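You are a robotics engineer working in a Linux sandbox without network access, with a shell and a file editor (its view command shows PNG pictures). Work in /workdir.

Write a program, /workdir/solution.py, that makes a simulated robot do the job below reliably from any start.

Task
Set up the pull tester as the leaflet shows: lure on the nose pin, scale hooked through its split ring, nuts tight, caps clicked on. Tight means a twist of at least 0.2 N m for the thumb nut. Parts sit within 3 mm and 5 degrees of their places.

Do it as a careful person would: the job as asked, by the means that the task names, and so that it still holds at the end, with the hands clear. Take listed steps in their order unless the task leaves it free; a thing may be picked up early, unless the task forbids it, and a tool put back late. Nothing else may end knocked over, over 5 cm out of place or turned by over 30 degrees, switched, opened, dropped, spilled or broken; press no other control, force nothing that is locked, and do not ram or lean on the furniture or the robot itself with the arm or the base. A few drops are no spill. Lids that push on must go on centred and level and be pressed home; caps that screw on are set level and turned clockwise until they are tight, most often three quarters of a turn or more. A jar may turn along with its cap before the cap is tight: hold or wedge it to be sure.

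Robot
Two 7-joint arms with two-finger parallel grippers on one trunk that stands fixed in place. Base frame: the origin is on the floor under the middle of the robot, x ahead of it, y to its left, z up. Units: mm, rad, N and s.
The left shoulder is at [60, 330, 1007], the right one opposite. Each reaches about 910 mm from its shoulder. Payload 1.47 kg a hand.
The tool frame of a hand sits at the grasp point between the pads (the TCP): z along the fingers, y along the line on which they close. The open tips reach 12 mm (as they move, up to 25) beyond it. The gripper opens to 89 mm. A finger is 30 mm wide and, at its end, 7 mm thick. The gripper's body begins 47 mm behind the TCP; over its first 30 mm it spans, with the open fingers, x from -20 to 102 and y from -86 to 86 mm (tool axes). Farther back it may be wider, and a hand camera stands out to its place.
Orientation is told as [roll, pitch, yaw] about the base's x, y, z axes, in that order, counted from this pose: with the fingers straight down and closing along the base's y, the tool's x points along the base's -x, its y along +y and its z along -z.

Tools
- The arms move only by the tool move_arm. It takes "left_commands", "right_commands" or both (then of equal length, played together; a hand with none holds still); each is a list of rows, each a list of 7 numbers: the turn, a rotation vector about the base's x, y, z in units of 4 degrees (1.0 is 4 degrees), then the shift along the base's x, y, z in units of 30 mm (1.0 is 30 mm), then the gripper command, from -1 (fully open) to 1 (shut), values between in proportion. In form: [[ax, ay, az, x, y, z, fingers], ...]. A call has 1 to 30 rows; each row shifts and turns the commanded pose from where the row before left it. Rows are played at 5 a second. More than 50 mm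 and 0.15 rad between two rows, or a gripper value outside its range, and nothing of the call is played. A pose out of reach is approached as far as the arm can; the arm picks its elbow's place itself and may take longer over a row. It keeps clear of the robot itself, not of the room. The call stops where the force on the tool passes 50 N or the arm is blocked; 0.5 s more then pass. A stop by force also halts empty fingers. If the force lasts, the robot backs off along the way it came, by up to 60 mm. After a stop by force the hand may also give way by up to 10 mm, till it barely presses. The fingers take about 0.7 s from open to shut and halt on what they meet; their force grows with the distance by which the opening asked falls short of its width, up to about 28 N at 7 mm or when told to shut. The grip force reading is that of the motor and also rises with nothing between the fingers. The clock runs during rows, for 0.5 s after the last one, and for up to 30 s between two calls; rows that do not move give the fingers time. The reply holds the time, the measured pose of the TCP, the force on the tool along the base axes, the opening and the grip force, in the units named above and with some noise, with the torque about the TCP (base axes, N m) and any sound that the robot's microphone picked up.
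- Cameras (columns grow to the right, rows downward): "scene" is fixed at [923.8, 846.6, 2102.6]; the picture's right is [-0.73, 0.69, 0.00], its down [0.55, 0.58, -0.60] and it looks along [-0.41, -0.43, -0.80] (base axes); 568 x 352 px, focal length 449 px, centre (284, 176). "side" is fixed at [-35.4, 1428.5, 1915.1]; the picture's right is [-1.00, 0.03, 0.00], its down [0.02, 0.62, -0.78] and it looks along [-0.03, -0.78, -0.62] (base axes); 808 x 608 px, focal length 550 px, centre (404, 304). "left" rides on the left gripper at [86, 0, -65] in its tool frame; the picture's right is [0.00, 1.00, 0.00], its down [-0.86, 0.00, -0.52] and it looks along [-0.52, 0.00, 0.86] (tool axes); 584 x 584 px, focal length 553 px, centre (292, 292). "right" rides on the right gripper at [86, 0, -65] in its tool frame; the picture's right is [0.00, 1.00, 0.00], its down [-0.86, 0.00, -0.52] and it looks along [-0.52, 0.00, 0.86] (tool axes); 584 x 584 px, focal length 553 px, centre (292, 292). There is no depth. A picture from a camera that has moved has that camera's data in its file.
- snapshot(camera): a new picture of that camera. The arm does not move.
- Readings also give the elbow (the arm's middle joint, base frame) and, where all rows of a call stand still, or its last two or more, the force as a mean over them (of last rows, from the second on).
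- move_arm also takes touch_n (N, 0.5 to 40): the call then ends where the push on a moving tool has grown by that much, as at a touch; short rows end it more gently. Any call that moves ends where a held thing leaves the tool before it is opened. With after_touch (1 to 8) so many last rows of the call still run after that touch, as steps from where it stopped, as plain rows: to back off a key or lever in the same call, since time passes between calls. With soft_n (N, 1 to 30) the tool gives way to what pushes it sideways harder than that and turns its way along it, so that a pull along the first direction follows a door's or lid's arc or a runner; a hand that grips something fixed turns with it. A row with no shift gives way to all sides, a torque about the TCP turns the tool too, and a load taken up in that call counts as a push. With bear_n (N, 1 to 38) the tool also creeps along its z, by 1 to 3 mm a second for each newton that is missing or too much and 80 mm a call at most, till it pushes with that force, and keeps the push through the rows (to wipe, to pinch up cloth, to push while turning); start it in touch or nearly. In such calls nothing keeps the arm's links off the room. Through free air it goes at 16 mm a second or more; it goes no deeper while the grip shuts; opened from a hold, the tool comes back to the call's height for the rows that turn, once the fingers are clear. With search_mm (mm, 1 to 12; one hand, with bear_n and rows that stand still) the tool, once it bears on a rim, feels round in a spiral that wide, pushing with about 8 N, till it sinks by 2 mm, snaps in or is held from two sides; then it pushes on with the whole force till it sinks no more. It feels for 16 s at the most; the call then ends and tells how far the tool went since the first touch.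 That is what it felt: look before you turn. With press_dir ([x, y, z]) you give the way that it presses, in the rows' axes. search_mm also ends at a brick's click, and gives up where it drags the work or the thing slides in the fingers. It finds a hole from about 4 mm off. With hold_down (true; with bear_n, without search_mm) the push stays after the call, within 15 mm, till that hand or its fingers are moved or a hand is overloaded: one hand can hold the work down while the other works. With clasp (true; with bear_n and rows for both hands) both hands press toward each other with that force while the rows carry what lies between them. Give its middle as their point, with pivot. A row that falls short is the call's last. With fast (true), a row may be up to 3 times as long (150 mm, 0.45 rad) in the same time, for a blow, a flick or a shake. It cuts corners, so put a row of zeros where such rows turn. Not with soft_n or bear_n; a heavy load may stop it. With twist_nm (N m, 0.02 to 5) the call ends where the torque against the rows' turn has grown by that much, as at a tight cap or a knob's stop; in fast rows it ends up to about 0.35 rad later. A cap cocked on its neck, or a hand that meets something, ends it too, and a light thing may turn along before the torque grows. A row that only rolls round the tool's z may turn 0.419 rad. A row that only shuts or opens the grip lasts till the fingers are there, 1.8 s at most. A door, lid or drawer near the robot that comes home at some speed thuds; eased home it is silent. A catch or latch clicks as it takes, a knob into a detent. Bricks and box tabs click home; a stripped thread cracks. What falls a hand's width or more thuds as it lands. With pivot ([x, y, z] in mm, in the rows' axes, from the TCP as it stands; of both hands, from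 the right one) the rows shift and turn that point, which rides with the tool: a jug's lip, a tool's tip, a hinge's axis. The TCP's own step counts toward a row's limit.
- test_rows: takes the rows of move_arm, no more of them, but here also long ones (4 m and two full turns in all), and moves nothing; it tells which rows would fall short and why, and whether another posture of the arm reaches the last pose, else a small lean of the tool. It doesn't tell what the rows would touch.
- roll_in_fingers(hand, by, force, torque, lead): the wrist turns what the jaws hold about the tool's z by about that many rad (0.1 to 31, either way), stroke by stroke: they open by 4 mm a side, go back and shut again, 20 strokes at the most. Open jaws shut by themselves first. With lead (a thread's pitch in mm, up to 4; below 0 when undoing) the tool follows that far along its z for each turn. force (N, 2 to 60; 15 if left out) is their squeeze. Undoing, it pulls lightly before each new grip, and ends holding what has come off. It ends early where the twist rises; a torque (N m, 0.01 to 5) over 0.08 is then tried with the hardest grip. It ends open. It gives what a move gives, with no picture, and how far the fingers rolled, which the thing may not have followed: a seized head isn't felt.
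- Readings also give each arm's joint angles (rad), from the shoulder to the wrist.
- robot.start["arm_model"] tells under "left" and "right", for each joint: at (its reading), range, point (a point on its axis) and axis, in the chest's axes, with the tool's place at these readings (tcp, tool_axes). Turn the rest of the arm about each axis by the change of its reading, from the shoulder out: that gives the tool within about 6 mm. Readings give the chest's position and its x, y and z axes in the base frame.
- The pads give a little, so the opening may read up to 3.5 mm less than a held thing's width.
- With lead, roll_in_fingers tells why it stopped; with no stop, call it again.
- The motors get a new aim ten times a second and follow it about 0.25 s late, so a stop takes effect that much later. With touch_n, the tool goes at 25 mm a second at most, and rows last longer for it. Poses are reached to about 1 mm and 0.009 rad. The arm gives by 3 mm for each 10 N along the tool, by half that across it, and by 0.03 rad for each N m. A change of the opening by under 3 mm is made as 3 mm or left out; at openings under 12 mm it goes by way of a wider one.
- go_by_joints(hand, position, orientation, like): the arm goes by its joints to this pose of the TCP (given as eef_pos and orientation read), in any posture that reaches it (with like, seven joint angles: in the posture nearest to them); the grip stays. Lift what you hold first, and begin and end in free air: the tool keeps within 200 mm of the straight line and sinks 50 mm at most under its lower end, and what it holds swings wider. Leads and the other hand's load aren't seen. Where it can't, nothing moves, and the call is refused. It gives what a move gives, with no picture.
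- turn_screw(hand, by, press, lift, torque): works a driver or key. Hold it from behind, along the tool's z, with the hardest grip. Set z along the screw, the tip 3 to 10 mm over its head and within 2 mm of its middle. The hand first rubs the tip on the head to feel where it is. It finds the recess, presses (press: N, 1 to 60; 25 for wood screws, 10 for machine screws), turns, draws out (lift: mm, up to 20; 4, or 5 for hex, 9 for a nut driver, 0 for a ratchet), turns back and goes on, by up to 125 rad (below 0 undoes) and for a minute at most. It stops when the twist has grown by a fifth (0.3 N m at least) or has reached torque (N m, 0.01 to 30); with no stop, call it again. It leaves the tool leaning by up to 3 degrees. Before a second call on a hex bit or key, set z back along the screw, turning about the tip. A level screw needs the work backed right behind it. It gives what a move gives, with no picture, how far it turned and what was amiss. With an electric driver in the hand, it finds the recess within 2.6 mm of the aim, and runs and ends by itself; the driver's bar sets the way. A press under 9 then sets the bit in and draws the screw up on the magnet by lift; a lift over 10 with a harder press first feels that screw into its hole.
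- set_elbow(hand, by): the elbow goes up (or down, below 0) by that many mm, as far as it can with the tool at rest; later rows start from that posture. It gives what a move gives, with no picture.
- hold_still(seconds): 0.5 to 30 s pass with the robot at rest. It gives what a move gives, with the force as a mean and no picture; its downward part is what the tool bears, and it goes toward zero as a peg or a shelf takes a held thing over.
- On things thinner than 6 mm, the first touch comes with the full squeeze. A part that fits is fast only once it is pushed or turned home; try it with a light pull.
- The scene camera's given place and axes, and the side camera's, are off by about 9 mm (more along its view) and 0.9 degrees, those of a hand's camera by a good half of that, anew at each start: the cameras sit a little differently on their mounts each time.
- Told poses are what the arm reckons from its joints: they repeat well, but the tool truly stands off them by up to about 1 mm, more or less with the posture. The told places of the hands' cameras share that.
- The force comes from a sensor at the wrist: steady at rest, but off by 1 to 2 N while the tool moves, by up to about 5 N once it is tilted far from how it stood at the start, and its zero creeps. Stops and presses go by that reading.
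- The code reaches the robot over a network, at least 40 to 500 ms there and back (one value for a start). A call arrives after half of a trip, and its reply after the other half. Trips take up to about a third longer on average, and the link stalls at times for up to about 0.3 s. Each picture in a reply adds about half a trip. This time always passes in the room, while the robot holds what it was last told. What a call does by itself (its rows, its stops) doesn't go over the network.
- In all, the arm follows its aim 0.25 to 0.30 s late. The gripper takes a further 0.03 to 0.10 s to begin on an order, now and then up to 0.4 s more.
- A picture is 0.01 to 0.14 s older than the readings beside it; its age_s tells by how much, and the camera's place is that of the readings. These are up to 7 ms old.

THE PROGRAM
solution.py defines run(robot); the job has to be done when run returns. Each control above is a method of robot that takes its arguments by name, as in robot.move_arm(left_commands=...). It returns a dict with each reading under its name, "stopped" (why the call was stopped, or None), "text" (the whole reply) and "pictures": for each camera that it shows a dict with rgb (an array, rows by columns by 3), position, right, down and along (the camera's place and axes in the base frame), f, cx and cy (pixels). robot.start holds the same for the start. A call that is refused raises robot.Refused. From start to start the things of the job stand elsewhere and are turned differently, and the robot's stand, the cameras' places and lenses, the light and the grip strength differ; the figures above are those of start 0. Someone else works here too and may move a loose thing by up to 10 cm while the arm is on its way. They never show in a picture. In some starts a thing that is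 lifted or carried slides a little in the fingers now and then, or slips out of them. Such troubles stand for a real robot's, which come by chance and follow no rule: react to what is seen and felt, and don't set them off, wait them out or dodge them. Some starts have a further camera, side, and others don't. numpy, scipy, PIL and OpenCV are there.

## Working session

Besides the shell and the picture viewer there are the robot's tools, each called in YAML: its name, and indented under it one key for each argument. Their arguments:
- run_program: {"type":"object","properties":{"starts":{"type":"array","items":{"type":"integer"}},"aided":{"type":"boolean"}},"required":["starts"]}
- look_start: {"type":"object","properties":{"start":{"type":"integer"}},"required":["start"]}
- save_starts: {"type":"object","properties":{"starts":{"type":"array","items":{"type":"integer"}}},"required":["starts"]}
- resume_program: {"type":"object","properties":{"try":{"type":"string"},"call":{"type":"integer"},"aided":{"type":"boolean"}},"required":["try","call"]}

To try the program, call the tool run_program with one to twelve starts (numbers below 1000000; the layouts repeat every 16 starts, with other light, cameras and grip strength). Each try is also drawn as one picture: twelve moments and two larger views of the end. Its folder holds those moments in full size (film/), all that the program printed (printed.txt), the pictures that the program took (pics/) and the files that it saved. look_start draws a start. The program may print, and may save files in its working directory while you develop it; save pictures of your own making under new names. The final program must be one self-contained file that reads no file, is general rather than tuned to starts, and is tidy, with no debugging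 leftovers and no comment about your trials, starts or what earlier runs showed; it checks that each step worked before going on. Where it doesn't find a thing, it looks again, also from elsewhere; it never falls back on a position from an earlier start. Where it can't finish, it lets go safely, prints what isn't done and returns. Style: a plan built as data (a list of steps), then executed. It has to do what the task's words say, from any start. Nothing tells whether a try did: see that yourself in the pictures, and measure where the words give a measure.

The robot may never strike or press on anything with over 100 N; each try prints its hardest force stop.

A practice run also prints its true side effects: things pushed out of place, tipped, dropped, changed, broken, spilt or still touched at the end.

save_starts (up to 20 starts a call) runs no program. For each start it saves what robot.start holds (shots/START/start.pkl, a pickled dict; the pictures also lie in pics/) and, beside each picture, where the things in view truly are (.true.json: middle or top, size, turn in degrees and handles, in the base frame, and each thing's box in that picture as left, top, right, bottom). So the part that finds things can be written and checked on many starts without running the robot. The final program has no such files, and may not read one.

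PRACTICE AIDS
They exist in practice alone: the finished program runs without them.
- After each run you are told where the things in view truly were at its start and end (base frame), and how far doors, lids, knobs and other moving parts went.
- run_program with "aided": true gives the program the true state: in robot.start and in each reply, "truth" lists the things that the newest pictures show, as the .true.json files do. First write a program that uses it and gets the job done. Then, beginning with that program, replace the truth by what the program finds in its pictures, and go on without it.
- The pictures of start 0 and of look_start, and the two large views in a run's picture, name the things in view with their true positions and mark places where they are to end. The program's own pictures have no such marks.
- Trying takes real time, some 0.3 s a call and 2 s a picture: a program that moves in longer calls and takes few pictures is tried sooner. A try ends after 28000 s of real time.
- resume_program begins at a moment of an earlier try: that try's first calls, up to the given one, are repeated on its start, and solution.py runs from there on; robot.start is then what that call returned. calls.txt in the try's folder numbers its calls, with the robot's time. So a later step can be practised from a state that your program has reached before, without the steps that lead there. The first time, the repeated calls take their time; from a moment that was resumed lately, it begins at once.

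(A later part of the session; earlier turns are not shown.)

```bash
cd /workdir; ls; wc -l src/*; ls dev; ls runs 2>/dev/null | tail; free -m
```

```text
data
dev
pics
runs
shots
solution.py
src
start0
tab.py
  269 src/a_geom.py
   62 src/b2_hand.py
  185 src/b_parts.py
  206 src/c_vision.py
  375 src/d_search.py
  177 src/e_arm.py
  241 src/f_plan.py
  387 src/g_job.py
 1902 total
base.py
build.py
ed.py
exp_nut.py
fit0.py
g1.py
g2.py
g3.py
g4.py
g5.py
g6.py
g7.py
gr.py
hand_set.py
hooks.py
k0.py
meas.py
mk.py
mont.py
off.py
p1.py
p2.py
refit_set.py
rp.py
sol.py
t1.py
t2.py
t3.py
t4.py
t5.py
t6.py
t7.py
t8.py
t9.py
v1.py
v2.py
x
011_start11
011_start13
011_start8
012_start0
013_start0
013_start11
013_start12
013_start14
013_start5
013_start8
               total        used        free      shared  buff/cache   available
Mem:            3984         310        3320          13         579        3674
Swap:              0           0           0
```

```bash
cd /workdir; cat src/g_job.py
```

```text
# ---------------------------------------------------------------------------
# The job
# ---------------------------------------------------------------------------

class Step:
    """One picture of the leaflet: a part, and its place in the bed's frame.

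    entry: how high over its place the part can first touch what it goes onto;
    push: the force with which it is felt into its holes and pushed home (none for parts that are only laid in);
    mates: (earlier step, point) pairs, for a part that goes onto others, however those have come to sit;
    rest: how far above its place it may come to rest, till it is screwed down (by `thread` mm) or pressed home."""

    def __init__(self, name, kind, place, turn=0.0, entry=0.0, push=0, mates=(), rest=0.0, thread=0.0):
        self.name, self.kind, self.place = name, kind, pose(place, rot(turn * EZ))
        self.entry, self.push, self.mates, self.rest, self.thread = entry, push, mates, rest, thread


PLAN = [
    Step('cradle', CRADLE, (0, STUD_Y, 0), entry=50, push=8),
    Step('lure', LURE, (0, 104, 21), entry=9),
    Step('bridge', BRIDGE, (0, STUD_Y, 12), entry=38, push=8),
    Step('far nut', NUT, (STUD_X, STUD_Y, 38), entry=12, push=8, rest=8, thread=6.4),
    Step('near nut', NUT, (-STUD_X, STUD_Y, 38), entry=12, push=8, rest=8, thread=6.4),
    Step('lever', LEVER, PIVOT, turn=0.015, entry=21.5, push=8),
    Step('pivot cap', PIVOT_CAP, (*PIVOT[:2], 12), entry=10, push=30, rest=5),
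    Step('scale', SCALE, (0, -51, 18.2), entry=17),
    Step('peg cap', PEG_CAP, (0, -130.45, 31), entry=11, push=30, rest=5, mates=[('lever', (PEG_X, 0, 0))]),
    Step('left post', POST, (SOCKET_X, SOCKET_YS[0] + 0.3, 0), entry=13, push=8),
    Step('right post', POST, (SOCKET_X, SOCKET_YS[1] - 0.3, 0), turn=PI, entry=13, push=8),
    Step('guard', GUARD, (SOCKET_X, 22, 14), entry=46, push=8,
         mates=[('left post', (0, -4, 0)), ('right post', (0, -4, 0))]),
]
STEPS = {step.name: step for step in PLAN}
SEARCH_ORDER = (CRADLE, SCALE, LEVER, BRIDGE, LURE, GUARD, POST, NUT, PEG_CAP, PIVOT_CAP)
TRIES = 12


class Job:
    def __init__(self, robot):
        readings = dict(robot.start)
        self.arms = [Arm(robot, name, readings) for name in ('left', 'right')]
        self.room, self.parts, self.refused = None, {}, robot.Refused
        self.finished = set()       # the steps whose part has been tightened or pressed home
        self.random = np.random.default_rng(0)

    # -- looking

    def ground(self, without=None):
        return Ground(self.room.table, self.room.without(without)) if self.room else Ground(TABLE_HEIGHT, [])

    def use(self, arm):
        for other in self.arms:
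            if other is not arm:
                other.park(self.ground())
        return arm

    def view_from(self, arm, T):
        if arm.opening < WIDEST:
            arm.fingers(WIDEST)
        self.use(arm).travel(T, self.ground())
        return arm.look()

    def sweep(self, shift):
        """Pictures of the whole table from above."""
        views = []
        for arm in self.arms:
            for x, y in ((620, 490), (700, 350), (620, 210), (700, 70)):
                eye = np.array([x, y * arm.side, TABLE_HEIGHT + 450]) + shift
                T = facing(eye, eye + (15, 0.1 * eye[1], -450), EX)
                if np.isfinite(arm.strain(T)):
                    views.append(self.view_from(arm, T))
        return views

    def close_views(self, target, distance, count, taken=(), arms=None, rolled=0.0, without=None):
        views = list(taken)
        for _ in range(count):
            choice = choose_view(arms or self.arms, target, distance, self.ground(), self.ground(without), views, rolled)
            views.append(self.view_from(*choice))
        return views

    def survey(self):
        """Finds board, bed and leaflet, learns how the hands' cameras sit, and finds the parts."""
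        views = []
        for shift in SWEEPS:
            views += self.sweep(shift)
            found = find_board(views)
            if found is not None:
                break
        else:
            raise Setback('the board is not to be seen')
        board, bed = Thing(BOARD, found), Thing(BED, found @ pose(BED_ON_BOARD))
        calibrate(views, [board, bed], ROUGH[:2], 1)
        for arm in self.arms:
            arm.lens.grey = board_grey([view for view in views if view.lens is arm.lens], board, bed)
        self.room = Room(board, bed)
        self.room.add_leaflet(views)
        close = []
        for arm in self.arms[::-1]:
            close += self.close_views(apply(bed.T, (0, 70 * arm.side, 5)), 245, 4, arms=[arm], rolled=3)
        calibrate(views + close, [board, bed], ROUGH + FINE, 6)
        self.room.level()
        for view in views:
            view.colours = None
        self.room.chart_table(views)
        self.gather(views)

    def missing(self):
        kinds = [step.kind for step in STEPS.values()]
        for thing in self.room.things:
            if thing.kind in kinds:
                kinds.remove(thing.kind)
        return sorted(kinds, key=SEARCH_ORDER.index)

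    def gather(self, views, middle=WORKSPACE[0], half=WORKSPACE[1]):
        """Adds the missing parts that these views show."""
        for kind in self.missing():
            thing = Search(kind, views, self.room, self.room.things).find(middle, half)
            if thing:
                self.room.things.append(thing)

    def refit_bed(self, views):
        """Follows the bed, which stands loose, and the parts on it."""
        bed = self.room.bed
        if np.mean([view.inside(view.project(apply(bed.T, bed.shape.skin))).mean() for view in views]) < 0.1:
            return
        for _ in range(8):
            before = bed.T
            fit(views, {bed: [0.8, 0.8, 0.1, 1e-4, 1e-4, 0.005]}, self.room.things, ROUGH + FINE)
            for thing in self.room.things:
                if thing.home is not None:
                    thing.T = bed.T @ thing.home
            if norm(offset(before, bed.T) * (1, 1, 1, 0, 0, 150)) < 1:
                break

    def refit(self, thing, views, middle, half):
        """Brings a part's pose up to date, and tells whether the views show it."""
        search = Search(thing.kind, views, self.room, self.room.without(thing))
        found = search.find(middle, half, [thing.T] if search.weigh(thing.T)[2] > 0.3 else [])
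        if found:
            thing.T, thing.views = found.T, views
        return bool(found)

    def inspect(self, thing):
        """Looks closely at a part and at what lies round it; a part that is no longer there is forgotten."""
        middle, distance = thing.middle, max(205, 2.5 * norm(thing.shape.hull - thing.kind.middle).max())
        views = self.close_views(middle, distance, 2, without=thing)
        self.refit_bed(views)
        if not self.refit(thing, views, middle, (50, 50)):
            views = self.close_views(middle, 330, 1, views, without=thing)
            if not self.refit(thing, views, middle, (150, 150)):
                self.room.things.remove(thing)
            return False
        for other in self.room.loose():
            if other is not thing and norm(other.middle - middle) < 130 + other.shape.radius:
                odds, _, seen = Search(other.kind, views, self.room, self.room.without(other)).weigh(other.T)
                if seen > 0.7 and (odds < 0.3 or not other.views) and not self.refit(other, views, other.middle, (40, 40)):
                    self.room.things.remove(other)
        self.gather(views, middle, (170, 170))
        return norm(thing.middle - middle) < 45

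    def locate(self, step):
        """The part for this step, seen closely just now."""
        sweeps = list(SWEEPS)
        for _ in range(8):
            if self.parts.get(step.name) not in self.room.things:
                goal = apply(self.room.bed.T, step.place[:3, 3])
                self.parts[step.name] = min((thing for thing in self.room.loose() if thing.kind is step.kind),
                                            key=lambda thing: norm(thing.middle - goal), default=None)
            if self.parts[step.name]:
                if self.inspect(self.parts[step.name]):
                    return self.parts[step.name]
            elif sweeps:
                self.gather(self.sweep(sweeps.pop(0)))
        raise Impasse(f'the {step.kind.name} is not to be found')

    def check_load(self, arm):
        """Sees where the bed is, and how the part sits in the fingers."""
        view, thing = arm.look(), arm.held
        thing.T = view.tool @ arm.grip
        thing.T = find_in_hand(view, thing, self.room.without(thing))
        self.refit_bed([view])
        arm.grip = inv(view.tool) @ thing.T
        thing.T = arm.T @ arm.grip

    # -- places

    def place(self, step, T=None):
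        """Where the part is to end; of the turns about its axis that are all the same, the one nearest to T."""
        goal = self.room.bed.T @ step.place
        if step.mates:
            meant = np.array([apply(self.room.bed.T @ STEPS[name].place, point) for name, point in step.mates])
            actual = np.array([apply(self.parts[name].T, point) for name, point in step.mates])
            if len(meant) > 1:
                goal = turned(goal, swing(meant[1] - meant[0], actual[1] - actual[0]) * EZ, goal[:3, 3])
            goal = shifted(goal, (actual - meant).mean(0) * (1, 1, 0))
        if T is not None:
            D = inv(goal) @ T
            turn, period = math.atan2(D[1, 0] - D[0, 1], D[0, 0] + D[1, 1]), 2 * PI / len(step.kind.spins)
            goal = goal @ pose(R=rot((turn if step.kind.round else round(turn / period) * period) * EZ))
        return goal

    def sits(self, thing, step, proud=0.0, slack=1.0):
        """Whether the part is in its place, or at most so many mm above it."""
        goal = self.place(step, thing.T)
        shift = thing.middle - apply(goal, thing.kind.middle)
        turn = offset(goal, thing.T)[3:] * ((1, 0.4, 1) if thing.kind is LURE else 1)
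        return norm(shift[:2]) < 2.3 * slack and -2 < shift[2] < proud + 1.5 * slack and norm(turn) < 0.07 * slack

    # -- handling

    def rise(self, arm):
        clear = shifted(arm.T, 25 * (EZ if arm.held else approach(arm.T)))
        arm.move((clear, STEADY), (arm.above(clear, self.room.table), QUICK / 2))

    def descend(self, arm, T, height):
        """Goes over a pose of the tool, and down to this height above it."""
        hover = arm.raised(T, height)
        self.use(arm).travel(arm.above(hover, self.room.table), self.ground(arm.held))
        arm.move((hover, QUICK), touch_n=6)

    def pick(self, thing, carry):
        arm, thing.T = carry.arm, carry.start
        relative = inv(carry.start) @ carry.tool
        tips = apply(carry.tool, hand_outline(carry.width, carry.width)[:16])[:, 2].min()
        self.descend(arm, shifted(carry.tool, 20 * approach(carry.tool)),
                     max(apply(thing.T, thing.shape.hull)[:, 2].max() - tips, 10))
        view = arm.look()
        if not confirm(thing, view, self.room):
            raise Setback(f'the {thing.kind.name} is no longer where it was')
        tool = thing.T @ relative
        arm.fingers(carry.width + 2 * SLACK)
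        arm.follow([(shifted(tool, 20 * approach(tool)), STEADY), (shifted(tool, 4 * approach(tool)), STEADY),
                    (tool, SLOW)], touch_n=5)
        if norm(arm.T[:3, 3] - tool[:3, 3]) > 2.5:
            raise Setback(f'the fingers did not get round the {thing.kind.name}')
        arm.fingers(0)
        if not -4 < arm.read('gripper_width') - carry.width < 2.5:
            arm.fingers(carry.width + 2 * SLACK)
            raise Setback(f'the fingers did not close on the {thing.kind.name}')
        slid = offset(np.eye(4), inv(arm.T) @ thing.T @ carry.grasp) * (1, 0, 1, 0, 1, 0)
        arm.held, arm.grip = thing, stepped(np.eye(4), slid) @ inv(carry.grasp)

    def let_go(self, arm, width):
        arm.held = None
        arm.fingers(width + 2 * SLACK)

    def set_down(self, arm, T):
        self.descend(arm, T @ inv(arm.grip), 20)
        self.check_load(arm)
        tool = T @ inv(arm.grip)
        arm.follow([(shifted(tool, 15 * EZ), STEADY), (shifted(tool, 4 * EZ), STEADY), (shifted(tool, -3 * EZ), SLOW)],
                   touch_n=3)

    def seat(self, arm, step, end):
        thing = arm.held
        self.descend(arm, end @ inv(arm.grip), step.entry + 8)
        for _ in range(4):
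            self.check_load(arm)
            tool = self.place(step, thing.T) @ inv(arm.grip)
            far_off = norm(arm.T[:2, 3] - tool[:2, 3]) > 4
            arm.move((shifted(tool, (step.entry + 5) * EZ), STEADY), touch_n=6)
            if far_off:
                continue
            heights = [(step.entry + 1.5, 2), (step.entry - 3, SLOW), (min(step.thread + 3, step.entry - 3), STEADY),
                       (step.thread - 1.5, SLOW)]
            arm.follow([(shifted(tool, height * EZ), pace) for height, pace in heights], touch_n=4)
            if step.push and arm.T[2, 3] > tool[2, 3] + max(step.rest - 1, 1):
                arm.stay(3, bear_n=8, search_mm=4, press_dir=[0, 0, -1])
            arm.stay()
            self.check_load(arm)
            if self.sits(thing, step, step.rest, 1.4):
                return
            arm.move((shifted(arm.T, (tool[2, 3] + step.entry + 8 - arm.T[2, 3]) * EZ), STEADY))
        raise Setback(f'the {step.name} does not go into its place')

    def bring(self, thing, step, doubt):
        """Carries the part to its place, or to the next stopover on the way there."""
        grasps = Grasps(step.kind)
        goal = Station(self.arms, step.kind, self.place(step), self.ground(thing), step.entry + 8)
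        leverage = norm(grasps.spot[:, :2]) / 12 * bool(step.push)
        doubts = doubt * self.random.random((len(self.arms), len(grasps.T)))
        carry = plan_carry(self.arms, thing, goal, self.room, leverage, doubts)
        arm = carry.arm
        try:
            self.pick(thing, carry)
            self.rise(arm)
            if carry.last:
                self.seat(arm, step, carry.end)
            else:
                self.set_down(arm, carry.end)
        except (Setback, self.refused):
            self.put_back(arm, carry.start)
            raise
        finally:
            self.let_go(arm, carry.width)
            self.rise(arm)

    def put_back(self, arm, T):
        """Sets down what the hand holds where it came from, or failing that, on what is under it."""
        try:
            if arm.held:
                self.rise(arm)
                self.set_down(arm, T)
        except (Setback, self.refused):
            if arm.held:
                arm.follow([(shifted(arm.T, (self.room.table - arm.T[2, 3]) * EZ), STEADY)], touch_n=4)

    def screw(self, nut, step):
        """Turns the nut down till it resists, and on till the fingers only slip over its flats."""
        place = self.place(step)
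        twister = Twister(self.arms, place, self.ground(nut))
        arm, turned_by, resisted = twister.arm, 0, False
        due = (nut.T[2, 3] - place[2, 3] + 1) / PITCH * 2 * PI + 3.5
        self.descend(arm, twister.tool(0), 35)
        try:
            arm.fingers(twister.width + 2 * SLACK)
            arm.move((twister.tool(0), STEADY), touch_n=6)
            nut.threaded = True
            while turned_by < (step.thread / PITCH + 4) * 2 * PI:
                angle, stopped = twister.stroke(2 * TIGHT if resisted else TIGHT)
                turned_by += max(angle, 1.5)
                if stopped and not resisted:
                    due, resisted = turned_by + 3.5, True
                if turned_by > due:
                    if twister.test() > TIGHT:
                        self.finished.add(step.name)
                        return
                    due, resisted = turned_by + 2 * PI, False
            raise Setback(f'the {step.name} does not get tight')
        finally:
            self.let_go(arm, twister.width)
            self.rise(arm)

    def press(self, cap, step):
        """Pushes a cap home with the ends of the shut fingers."""
        top = apply(cap.T, cap.shape.hull[:, 2].max() * EZ)
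        arm, tool = choose_push(self.arms, top, self.ground(cap))
        self.descend(arm, tool, 20)
        try:
            arm.fingers(0)
            arm.clicked = False
            arm.follow([(shifted(tool, 4 * EZ), STEADY), (shifted(tool, -6 * EZ), SLOW)], touch_n=4)
            arm.stay(12, bear_n=step.push, press_dir=[0, 0, -1])
            self.finished.add(step.name)
        finally:
            self.rise(arm)

    def carry_out(self, step):
        """Works at a step till a close look shows that it is done."""
        setbacks = 0
        for _ in range(TRIES):
            try:
                thing = self.locate(step)
                if not (thing.threaded or self.sits(thing, step, step.rest)):
                    self.finished.discard(step.name)
                    self.bring(thing, step, min(setbacks, 3))
                elif step.rest and not (step.name in self.finished and self.sits(thing, step)):
                    (self.screw if step.thread else self.press)(thing, step)
                else:
                    thing.home = inv(self.room.bed.T) @ thing.T
                    return
            except (Setback, self.refused) as setback:
                print(f'{step.name}: {setback}')
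                setbacks += 1
        raise Impasse(f'the {step.name} could not be fitted')

    def finish(self):
        for arm in self.arms:
            arm.park(self.ground())


SWEEPS = [np.array(shift, float) for shift in ((0, 0, 0), (-50, 70, -30), (30, -70, -60))]


def run(robot):
    job, left = Job(robot), list(PLAN)
    try:
        job.survey()
        while left:
            job.carry_out(left[0])
            left.pop(0)
    except (Setback, Impasse) as reason:
        print(f'Stopped: {reason}.')
    job.finish()
    print('Not done: ' + ', '.join(step.name for step in left) if left else 'The pull tester is set up.')
```

```bash
cd /workdir; cat src/a_geom.py src/b_parts.py src/b2_hand.py
```

```text
import collections
import functools
import itertools
import math
import operator

import cv2
import numpy as np
from scipy.spatial import ConvexHull
from scipy.spatial.transform import Rotation

# ---------------------------------------------------------------------------
# Poses: 4 x 4 matrices, mm and rad
# ---------------------------------------------------------------------------

EX, EY, EZ = np.eye(3)
PI = math.pi


def dot(a, b):
    return np.einsum('...i,...i', a, b)


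def norm(v):
    return np.sqrt(dot(v, v))


def unit(v):
    return v / np.maximum(norm(v), 1e-12)[..., None]


def rot(vector):
    vector = np.array(vector, float)
    return Rotation.from_rotvec(vector.reshape(-1, 3)).as_matrix().reshape(vector.shape + (3,))


def rotvec(R):
    return Rotation.from_matrix(R).as_rotvec()


def pose(p=(0, 0, 0), R=np.eye(3)):
    p, R = np.asarray(p, float), np.asarray(R, float)
    T = np.zeros(np.broadcast_shapes(p.shape[:-1], R.shape[:-2]) + (4, 4))
    T[..., :3, :3], T[..., :3, 3], T[..., 3, 3] = R, p, 1
    return T


def inv(T):
    Rt = np.swapaxes(T[..., :3, :3], -1, -2)
    return pose(-(Rt @ T[..., :3, 3:])[..., 0], Rt)


def apply(T, points):
    points = np.asarray(points, float)
    if points.ndim == 1:
        return T[..., :3, :3] @ points + T[..., :3, 3]
    return points @ np.swapaxes(T[..., :3, :3], -1, -2) + T[..., None, :3, 3]


def shifted(T, d):
    return pose(d) @ T


def turned(T, vector, about):
    """T turned by a rotation vector about a point, both in the base frame."""
    R = rot(vector)
    return pose(about - (R @ np.asarray(about, float)[..., None])[..., 0], R) @ T


def stepped(T, step):
    """T moved by six numbers in its own axes: a shift, then a rotation vector."""
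    step = np.asarray(step, float)
    return T @ pose(step[..., :3], rot(step[..., 3:]))


def offset(A, B):
    """The six numbers with which stepped() takes A to B."""
    D = inv(A) @ B
    return np.concatenate([D[..., :3, 3], rotvec(D[..., :3, :3])], -1)


def swing(a, b):
    """The shortest rotation vector that takes direction a to direction b."""
    axis = np.cross(a, b)
    if norm(axis) < 1e-9:
        axis = np.cross(a, EX if abs(a[0]) < 0.9 else EY)
    return unit(axis) * math.acos(np.clip(unit(a) @ unit(b), -1, 1))


def thinned(points, cell):
    """One of the points for each cube of that size."""
    return points[np.unique(np.floor(points / cell), axis=0, return_index=True)[1]]


def wrap(angle):
    return (angle + PI) % (2 * PI) - PI


# ---------------------------------------------------------------------------
# Shapes: convex solids, with the edges and the surface that a camera sees
# ---------------------------------------------------------------------------

class Shape:
    """A rigid body, built up by box(), lathe(), wire() and hole()."""

    def __init__(self, step=2.0):
        self.step = step
        self.solids = []      # corners, planes
        self.creases = []     # point, tangent, both faces' normals, weight
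        self.rounds = []      # centre, two half axes, axis, taper, weight
        self.patches = []     # (point, normal, area), colour
        self.holes = []

    def spread(self, length, least=1, step=None):
        n = max(least, int(length / (step or self.step) + 0.61))
        return (np.arange(n) + 0.5) / n

    def solid(self, corners):
        planes = ConvexHull(corners).equations
        planes = planes[np.unique(planes.round(3) + 0.0, axis=0, return_index=True)[1]]
        self.solids.append((np.array(corners, float), planes))

    def box(self, xs, ys, zs, colour, weight=1.0, bevel=0.0):
        low, high = np.sort(np.array([xs, ys, zs], float), axis=1).T
        size, mid, axes = high - low, (high + low) / 2, np.eye(3)
        self.solid(list(itertools.product(*zip(low, high))))
        for i in range(3):
            j, k = (i + 1) % 3, (i + 2) % 3
            for a, b in itertools.product((-1, 1), repeat=2):
                line = mid + axes[j] * a * (size[j] / 2 - bevel) + axes[k] * b * (size[k] / 2 - bevel)
                for t in self.spread(size[i] - 2 - 2 * bevel) - 0.5:
                    p = line + axes[i] * t * (size[i] - 2 - 2 * bevel)
                    if bevel:
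                        self.rounds.append([*p, *axes[j] * bevel, *axes[k] * bevel, *axes[i], 0, weight])
                    else:
                        self.creases.append([*p, *axes[i], *axes[j] * a, *axes[k] * b, weight])
            us, vs = (self.spread(size[m], 1, 2 * self.step) - 0.5 for m in (j, k))
            for a, u, v in itertools.product((-1, 1), us, vs):
                p = mid + size * (axes[i] * a / 2 + axes[j] * u + axes[k] * v)
                self.patches.append(([*p, *axes[i] * a, size[j] * size[k] / len(us) / len(vs)], colour))
        return self

    def lathe(self, centre, profile, colour, axes=np.eye(3), weight=1.0, rims=(0, -1)):
        """A convex body of revolution; profile lists (height, radius) upward along axes[2]."""
        profile, centre = np.array(profile, float), np.array(centre, float)
        u, v, w = np.array(axes, float)
        sides = np.arange(12) * PI / 6
        self.solid([centre + w * h + r * (u * math.cos(a) + v * math.sin(a))
                    for h, r in profile for a in sides])
        closed = np.vstack([[profile[0, 0], 0], profile, [profile[-1, 0], 0]])
        slopes = np.diff(closed, axis=0)

        def normal(i, a):
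            return unit(slopes[i, 0] * (u / (u @ u) * math.cos(a) + v / (v @ v) * math.sin(a))
                        - slopes[i, 1] * w)

        for i, (dh, dr) in enumerate(slopes):
            length = math.hypot(dh, dr)
            if dh > 0:
                for h, r in closed[i] + self.spread(length)[:, None] * slopes[i]:
                    self.rounds.append([*centre + w * h, *u * r, *v * r, *w, dr / dh / r, weight])
            ts = self.spread(length, 1, 1.5 * self.step)
            for h, r in closed[i] + ts[:, None] * slopes[i]:
                turns = 2 * PI * self.spread(2 * PI * r, 4, 2 * self.step)
                for a in turns:
                    p = centre + w * h + r * (u * math.cos(a) + v * math.sin(a))
                    area = length / len(ts) * PI * r * (norm(u) + norm(v)) / len(turns)
                    self.patches.append(([*p, *normal(i, a), area], colour))
        for i in np.array(rims, int) % len(profile):
            h, r = profile[i]
            for a in 2 * PI * self.spread(2 * PI * r, 10):
                p = centre + w * h + r * (u * math.cos(a) + v * math.sin(a))
                self.creases.append([*p, *unit(v * math.cos(a) - u * math.sin(a)),
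                                     *normal(i, a), *normal(i + 1, a), weight])
        return self

    def tent(self, depth, width, height, colour):
        """A folded sheet standing along y; only the foot of its -x face is drawn in detail."""
        self.solid([(x, y, z) for y in (-width, width) for x, z in ((-depth, 0), (0, height), (depth, 0))])
        up = unit([depth, 0, height])
        out, foot, slope = np.cross(up, EY), -depth * EX, math.hypot(depth, height)
        for y in (2 * self.spread(2 * width) - 1) * width:
            self.creases.append([*foot + y * EY + 2 * up, *EY, *out, *out, 1])
        for s in self.spread(slope) * slope:
            self.creases += [[*foot + y * EY + s * up, *up, *out, *out, 1] for y in (-width, width)]
            for y in (2 * self.spread(2 * width) - 1) * width:
                self.patches.append(([*foot + y * EY + s * up, *out, self.step ** 2], colour))
        return self

    def paint(self, where, colour):
        self.patches = [(patch, colour if where(patch) else old) for patch, old in self.patches]

    def wire(self, points, radius, weight=1.0):
        points = np.array(points, float)
            R = rot(swing(EZ, b - a)).T
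            for t in self.spread(norm(b - a)):
                self.rounds.append([*a + t * (b - a), *R[0] * radius, *R[1] * radius, *R[2], 0, weight])
        return self

    def ring(self, centre, radius, thickness, weight=1.0):
        turns = np.linspace(0, 2 * PI, 25)
        return self.wire([np.add(centre, radius * np.array([math.cos(a), math.sin(a), 0]))
                          for a in turns], thickness / 2, weight)

    def hole(self, centre, radius, up=1, weight=1.5):
        self.holes.append((np.array(centre, float), radius))
        for a in 2 * PI * self.spread(2 * PI * radius, 14):
            out = np.array([math.cos(a), math.sin(a), 0])
            self.creases.append([*centre + radius * out, *np.cross(EZ, out), *EZ * up, *EZ * up, weight])
        return self

    def depth(self, points):
        """Each point's distance from each solid, below zero inside it."""
        return np.maximum.reduceat(points @ self.planes[:, :3].T + self.planes[:, 3], self.firsts, axis=-1)

    def done(self):
        """Drops what lies buried between the solids, and packs the rest into arrays."""
        self.planes = np.vstack([planes for _, planes in self.solids])
        self.firsts = np.cumsum([0] + [len(planes) for _, planes in self.solids[:-1]])

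        def buried(points):
            return self.depth(points).min(-1) < 0

        creases = np.array(self.creases).reshape(-1, 13)
        p, one, two = creases[:, :3], creases[:, 6:9] * 0.1, creases[:, 9:12] * 0.1
        a, b, outside = buried(p + one - two), buried(p - one + two), buried(p + one + two)
        creases[outside, 12] *= 0.1
        self.creases = creases[(norm(one - two) == 0) | ~((a & b) | ((a | b) & ~outside))]
        self.rounds = np.array(self.rounds).reshape(-1, 14)
        self.to_round = np.linalg.inv(self.rounds[:, 3:12].reshape(-1, 3, 3))
        patches = np.array([patch for patch, _ in self.patches])
        colours = np.array([colour for _, colour in self.patches], object)
        for centre, radius in self.holes:
            colours[norm(patches[:, :3] - centre) < radius * 0.8] = 'any'
        free = ~buried(patches[:, :3] + 0.6 * patches[:, 3:6])
        self.patches, self.colours = patches[free], colours[free]
        self.points = np.vstack([corners for corners, _ in self.solids] + [self.rounds[:, :3]])
        self.hull = self.points[ConvexHull(self.points).vertices]
        self.radius = norm(self.hull).max()
        self.cloud = np.vstack([self.points, self.creases[:, :3], self.patches[:, :3]])
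        self.skin = np.vstack([thinned(self.hull, 5), thinned(self.cloud, 14)])
        return self

    def hides(self, eye, points):
        """Which points the shape hides from the eye, all in its own frame."""
        height = points @ self.planes[:, :3].T + self.planes[:, 3] + 0.15
        rate = unit(eye - points) @ self.planes[:, :3].T
        cross = -height / np.where(np.abs(rate) < 1e-9, 1e-9, rate)
        enter = np.maximum.reduceat(np.where(rate < -1e-9, cross, 0.5), self.firsts, axis=1)
        leave = np.minimum.reduceat(np.where(rate < -1e-9, 1e9, cross), self.firsts, axis=1)
        return ((leave > np.maximum(enter, 0.5)) & (enter < norm(eye - points)[:, None])).any(1)

    def edges(self, eye):
        """Points, tangents and weights of the edges that may show; eye in the shape's frame."""
        c, r = self.creases, self.rounds
        rays = unit(eye - c[:, :3])
        facing = np.stack([(c[:, 6:9] * rays).sum(1), (c[:, 9:12] * rays).sum(1)])
        shown = facing.max(0) > 0.08
        points, tangents, weights = [c[:, :3]], [c[:, 3:6]], [c[:, 12] * shown]
        local = np.einsum('ni,nij->nj', eye - r[:, :3], self.to_round)
        cosine = (1 + r[:, 12] * local[:, 2]) / np.hypot(local[:, 0], local[:, 1])
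        for side in (-1, 1):
            a = np.arctan2(local[:, 1], local[:, 0]) + side * np.arccos(np.clip(cosine, -1, 1))
            out = r[:, 3:6] * np.cos(a)[:, None] + r[:, 6:9] * np.sin(a)[:, None]
            points.append(r[:, :3] + out)
            tangents.append(unit(r[:, 9:12] + r[:, 12:13] * out))
            weights.append(r[:, 13] * (np.abs(cosine) < 0.97))
        return np.vstack(points), np.vstack(tangents), np.concatenate(weights)


# ---------------------------------------------------------------------------
# The things of the job. Each part is drawn the way round it sits on the bed.
# ---------------------------------------------------------------------------

SIDES = (-1, 1)
BOARD_THICKNESS, BED_THICKNESS = 10.0, 14.0
BED_ON_BOARD = (60, 23, BED_THICKNESS)
STUD_X, STUD_Y, STUD_TOP = 32, 107, 50
SOCKET_X, SOCKET_YS = -36, (59, -15)
PIVOT = (30, -130, 0)
PEG_X = -30


def board_shape():
    s = Shape(4).box((-120, 120), (-350, 350), (-BOARD_THICKNESS, 0), 'grey', 0.15)
    for y in (-225.2, -295.2):
        s.box((65.5, 104.5), (y - 5.8, y + 5.8), (0, 11), 'wood', 0.15)
    for i in SIDES:
        s.box((-75 + 3.3 * i, -75 + 10.5 * i), (-150, -100), (0, 11.5), 'wood', 0.15)
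    return s.done()


def bed_shape():
    s = Shape().box((-50, 50), (-180, 180), (-BED_THICKNESS, 0), 'blue', 0.2, bevel=1.5)
    for i in SIDES:
        s.lathe((STUD_X * i, STUD_Y, 0), [(0, 2.7), (28, 2.7)], 'steel', rims=())
        s.lathe((STUD_X * i, STUD_Y, 0), [(28, 2.9), (STUD_TOP - 1, 2.9), (STUD_TOP, 2.1)], 'steel', rims=(-1,))
        for y in SOCKET_YS:
            s.box((SOCKET_X - 12, SOCKET_X + 12), (y + 9.3 * i, y + 12 * i), (0, 12.6), 'steel')
            s.box((SOCKET_X + 9.3 * i, SOCKET_X + 12 * i), (y - 9.3, y + 9.3), (0, 12.6), 'steel')
    for y in (-10, -94):
        s.box((-20.1, 20.1), (y - 7, y + 7), (0, 18.2), 'white')
        for i in SIDES:
            s.box((16 * i, 20.1 * i), (y - 7, y + 7), (18.2, 24.5), 'white')
    s.lathe((0, 162.5, 0), [(0, 4.7), (16, 4.7)], 'steel').lathe((0, 162.5, 0), [(16, 1.2), (28.5, 1.2)], 'steel')
    s.lathe(PIVOT, [(0, 3.85), (21.3, 3.85)], 'steel').lathe((-37.7, -116.2, 0), [(0, 2.4), (10, 2.4)], 'steel')
    return s.done()


def leaflet_shape():
    return Shape(7).tent(96.5, 210, 265, 'paper').done()


def cradle_shape():
    s = Shape().box((-44, 44), (-28, 28), (0, 12), 'white')
    for i in SIDES:
        s.hole((STUD_X * i, 0, 12), 3.3).hole((STUD_X * i, 0, 0), 3.3, up=-1)
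        for j in SIDES:
            s.box((16 * i, 19 * i), (16 * j, 28 * j), (12, 17), 'white')
    return s.done()


def lure_shape():
    profile = [(-47, 2.6), (-38, 5.0), (-26, 7.6), (-12, 10.8), (2, 12.8), (16, 13.8), (26, 13.4), (36, 11.9),
               (44, 9.9), (50, 6.2), (53, 2.8), (54.5, 0.5)]
    s = Shape().lathe((0, 0, 0), profile, 'belly', axes=[0.66 * EZ, EX, EY], rims=())
    s.paint(lambda p: p[0] > -1, 'back')
    return s.ring((0, 58.5, 0), 4.15, 1.05).ring((0, -56.25, 0), 5.8, 1.2).done()


def bridge_shape():
    s = Shape().box((-43, 43), (-10.9, 10.9), (18.3, 26.2), 'orange')
    for i in SIDES:
        s.box((21.2 * i, 43 * i), (-10.9, 10.9), (0, 18.3), 'orange')
        s.hole((STUD_X * i, 0, 26.2), 3.4).hole((STUD_X * i, 0, 0), 3.4, up=-1)
    return s.done()


def nut_shape():
    s = Shape(1.5).lathe((0, 0, 0), [(0, 8), (3.8, 8)], 'brass', weight=0.5)
    s.lathe((0, 0, 0), [(3.8, 11.9), (4.8, 12.85), (13, 12.85), (14, 11.9)], 'brass')
    return s.hole((0, 0, 14), 3.4).hole((0, 0, 0), 3.4, up=-1).done()


def lever_shape():
    s = Shape().box((-84.8, 12), (-9.85, 9.85), (0, 11.8), 'steel')
    s.box((-124.7, -84.8), (-10.8, 10.8), (0, 15.3), 'red', bevel=2.5)
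    s.lathe((PEG_X, 0, 0), [(11.8, 7.45), (24, 7.45)], 'steel').lathe((PEG_X, 0, 0), [(24, 3.35), (42, 3.35)], 'steel')
    return s.hole((0, 0, 11.8), 4.47).done()


def cap_shape(colour, bore):
    s = Shape(1.5).lathe((0, 0, 0), [(0, 9.5), (13.7, 9.5), (15.3, 6), (16, 1)], colour, rims=(0, 1))
    return s.hole((0, 0, 0), bore, up=-1, weight=3).done()


def scale_shape():
    s = Shape().box((-14, 14), (-62, 62), (0, 16), 'brass')
    s.paint(lambda p: p[2] > 15.9, 'dial')
    s.ring((0, -80, 8), 8.45, 2.5).wire([(0, -62, 8), (0, -70.5, 8)], 1.25)
    return s.wire([(0, 62, 8.3), (0, 94, 8.3), (0, 97.4, 5), (0, 97.8, -4.4), (0, 97, -8.7)], 1, 1.5).done()


def post_shape():
    s = Shape(1.5).box((-7.9, 7.9), (-1.7, 7.9), (0, 60), 'black').box((-2.55, 2.55), (-7.9, -1.7), (0, 14), 'black')
    for i in SIDES:
        s.box((2.55 * i, 7.9 * i), (-7.9, -1.7), (0, 60), 'black')
    return s.done()


def guard_shape():
    return Shape().box((-1.85, 1.85), (-34.4, 34.4), (0, 62), 'amber').done()


class Kind:
    """What is known of a sort of part.

    rests: the directions that may point up where it lies;  spins: in how many turns about its z it is the same;
    twins: the turns about `middle` after which it looks nearly the same;
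    holds: closing axis, width, and middle and half size of the faces that the pads may take;
    rolls: (rest, lean) for a part that is let go leaning, and then tips the rest of the way."""

    def __init__(self, name, shape, middle, rests=(), holds=(), spins=1, twins=(), rolls=()):
        self.name, self.shape, self.middle = name, shape, np.array(middle, float)
        self.rests = [rot(swing(np.array(up, float), EZ)) for up in rests]
        self.spins = pose(R=rot(np.outer(np.arange(spins) * 2 * PI / spins, EZ)))
        self.twins = [turned(np.eye(4), turn, self.middle) for turn in twins]
        self.holds, self.rolls, self.round = holds, rolls, spins > 2
        if self.round:
            heights, turns = np.linspace(-0.98, 0.98, 60), 2.4 * np.arange(60)
            shakes = np.arccos(heights)[:, None] * np.column_stack([np.cos(turns), np.sin(turns), 0 * turns])
        else:
            shakes = [angle * axis for axis in np.eye(3) for angle in (-0.35, -0.15, 0.15, 0.35)]
            shakes += list(np.outer(np.arange(1, 12) * PI / 6, np.eye(3)[np.ptp(shape.hull, axis=0).argmax()]))
        self.shakes = [turned(np.eye(4), turn, self.middle) for turn in shakes]
        ups = np.array(rests or [EZ], float)
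        self.ups = np.vstack([ups @ spin[:3, :3] for spin in self.spins])

    def leaning(self, poses):
        """The angle by which the part is off lying flat."""
        return np.arccos(np.clip((poses[..., 2, :3] @ self.ups.T).max(-1), -1, 1))

    def levelled(self, T):
        up = self.ups[(self.ups @ T[2, :3]).argmax()]
        if self.round and up[2] == 0:
            up = unit(T[2, :3] * (1, 1, 0))
        return turned(T, swing(T[:3, :3] @ up, EZ), apply(T, self.middle))


FLIPS = (PI * EX, PI * EY, PI * EZ)
ANY_WAY = (EZ, EX, -EZ)
TO_UPRIGHT = [(0, rot(i * PI / 4 * EZ) @ (0.45 * EX)) for i in range(8)]
QUARTERS = [rotvec(rot(i * PI / 2 * EZ) @ rot(j * PI * EX)) for j in range(2) for i in range(4)][1:]

BOARD = Kind('board', board_shape(), (0, 0, 0))
BED = Kind('bed', bed_shape(), (0, 0, 0))
LEAFLET = Kind('leaflet', leaflet_shape(), (-96, 0, 0))
CRADLE = Kind('cradle', cradle_shape(), (0, 0, 6), (EZ, -EZ, EX), [(EY, 56, (0, 0, 6), (15, 0, 6))],
              spins=2, twins=FLIPS[:1])
LURE = Kind('lure', lure_shape(), (0, 12, 0), (EZ, -EZ), [(EX, 27.6, (0, 13, 0), (0, 10, 3))], twins=FLIPS[1:2])
BRIDGE = Kind('bridge', bridge_shape(), (0, 0, 14), (EZ, EY, EX, -EZ),
              [(EY, 21.8, (0, 0, 22.2), (20, 0, 4))]
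              + [(EY, 21.8, (32 * i, 0, 16), (11, 0, 10)) for i in SIDES]
              + [(EZ, 26.2, (32 * i, 0, 13.1), (11, 11, 0)) for i in SIDES], spins=2, twins=FLIPS[:1])
NUT = Kind('thumb nut', nut_shape(), (0, 0, 8.9), ANY_WAY, [(EY, 25.5, (0, 0, 8.9), (1.5, 0, 4.5))],
           spins=24, twins=FLIPS[:1], rolls=TO_UPRIGHT)
LEVER = Kind('lever', lever_shape(), (-45, 0, 7), (EZ, EY, -EY),
             [(EY, 19.7, (x, 0, 6), (15, 0, 6)) for x in (-5, -22, -45)] + [(EY, 21.6, (-103, 0, 8), (15, 0, 5))]
             + [(EZ, 11.8, (-61, 0, 5.9), (15, 10, 0))], rolls=[(0, 0.7 * i * EX) for i in SIDES])
PIVOT_CAP, PEG_CAP = (Kind(name, shape, (0, 0, 7.5), ANY_WAY, [(EY, 19, (0, 0, 7), (1, 0, 6.5))],
                           spins=24, twins=FLIPS[:1], rolls=TO_UPRIGHT + [(1, 0.4 * i * EY) for i in SIDES])
                      for name, shape in (('pivot cap', cap_shape('black', 4.25)), ('peg cap', cap_shape('yellow', 3.9))))
SCALE = Kind('scale', scale_shape(), (0, 0, 8), (EZ, EX, -EX, -EZ),
             [(EX, 28, (0, y, 8), (0, 15, 8)) for y in (-40, -12, 0, 12, 40)]
             + [(EZ, 16, (x, y, 8), (7, 15, 0)) for x in (-7, 7) for y in (-25, 0, 25)],
             twins=FLIPS, rolls=[(0, 0.7 * i * EY) for i in SIDES])
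POST = Kind('post', post_shape(), (0, 0, 30), (EZ, EX, -EX, EY, -EY, -EZ),
            [(EX, 15.8, (0, 0, z), (0, 8, 10)) for z in (14, 34, 50)]
            + [(EY, 15.8, (0, 0, z), (8, 0, 10)) for z in (14, 34, 50)], twins=QUARTERS)
GUARD = Kind('guard', guard_shape(), (0, 0, 31), (EZ, EX),
             [(EX, 3.7, (0, 0, 50), (0, 15, 12)), (EY, 68.8, (0, 0, 54), (1.8, 0, 8))], spins=2)


class Thing:
    """A body in the room. `home` is its pose on the bed once it has been fitted there."""

    def __init__(self, kind, T):
        self.kind, self.shape, self.T = kind, kind.shape, T
        self.home, self.views, self.threaded = None, [], False

    @property
    def middle(self):
        return apply(self.T, self.kind.middle)


# ---------------------------------------------------------------------------
# The hand and the arm's geometry
# ---------------------------------------------------------------------------

WIDEST = 89.0


def fingertip(opening):
    """How far the fingers end beyond the TCP; they swing on links 55 mm long."""
    return np.sqrt(55 ** 2 - (opening / 2 - 9) ** 2) - 30


def finger_boxes(closed, opened):
    """The room that the +y finger takes between two openings, as x, y and z ranges in the tool's frame."""
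    near, far = closed / 2, opened / 2
    tip = max(fingertip(closed), fingertip(opened))
    return np.array([[(-15, 15), (near, far + 6.3), (tip - 47, tip)],
                     [(-9, 9), (near + 6, far + 12.3), (tip - 50, tip - 11.5)],
                     [(-14, 14), (near + 2, far + 18), (-55, tip - 43)],
                     [(-8, 8), (near + 15, far + 30), (-80, tip - 52)],
                     [(-8, 8), (near + 30, far + 51), (-90, tip - 62)]])


@functools.cache
def finger_shape(opening):
    s = Shape(20)
    for xs, ys, zs in finger_boxes(opening - 0.8, opening + 1.5)[:4]:
        for i in SIDES:
            s.box(xs * 1.05, ys * i, zs + 0.8, 'black')
    return s.done()


BODY_BOXES = np.array([[(-22, 32), (-53, 53), (-100, -47)], [(-37, 37), (-53, 53), (-165, -100)],
                       [(-56, -28), (-19, 19), (-124, -84)], [(72, 112), (-17, 17), (-105, -64)],
                       [(30, 80), (-6, 6), (-135, -90)], [(-55, 55), (-55, 55), (-300, -165)]])


def hand_boxes(closed, opened):
    """The four boxes of the fingers' ends, then those of the rest of the hand."""
    return np.array([box * [[1], [i], [1]] for box in finger_boxes(closed, opened) for i in SIDES] + list(BODY_BOXES))


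def box_points(boxes, step):
    s = Shape(step)
    for box in boxes:
        s.box(*box, 'black')
    return s.done().cloud


@functools.cache
def hand_points(closed, opened):
    """Points on the fingers' ends, and points on the rest of the hand."""
    boxes = hand_boxes(closed, opened)
    return box_points(boxes[:4], 4), np.vstack([box_points(boxes[4:-1], 13), box_points(boxes[-1:], 25)])


@functools.cache
def hand_outline(closed=WIDEST, opened=WIDEST):
    """The corners of the hand."""
    return np.array([corner for box in hand_boxes(closed, opened) for corner in itertools.product(*box)])
```

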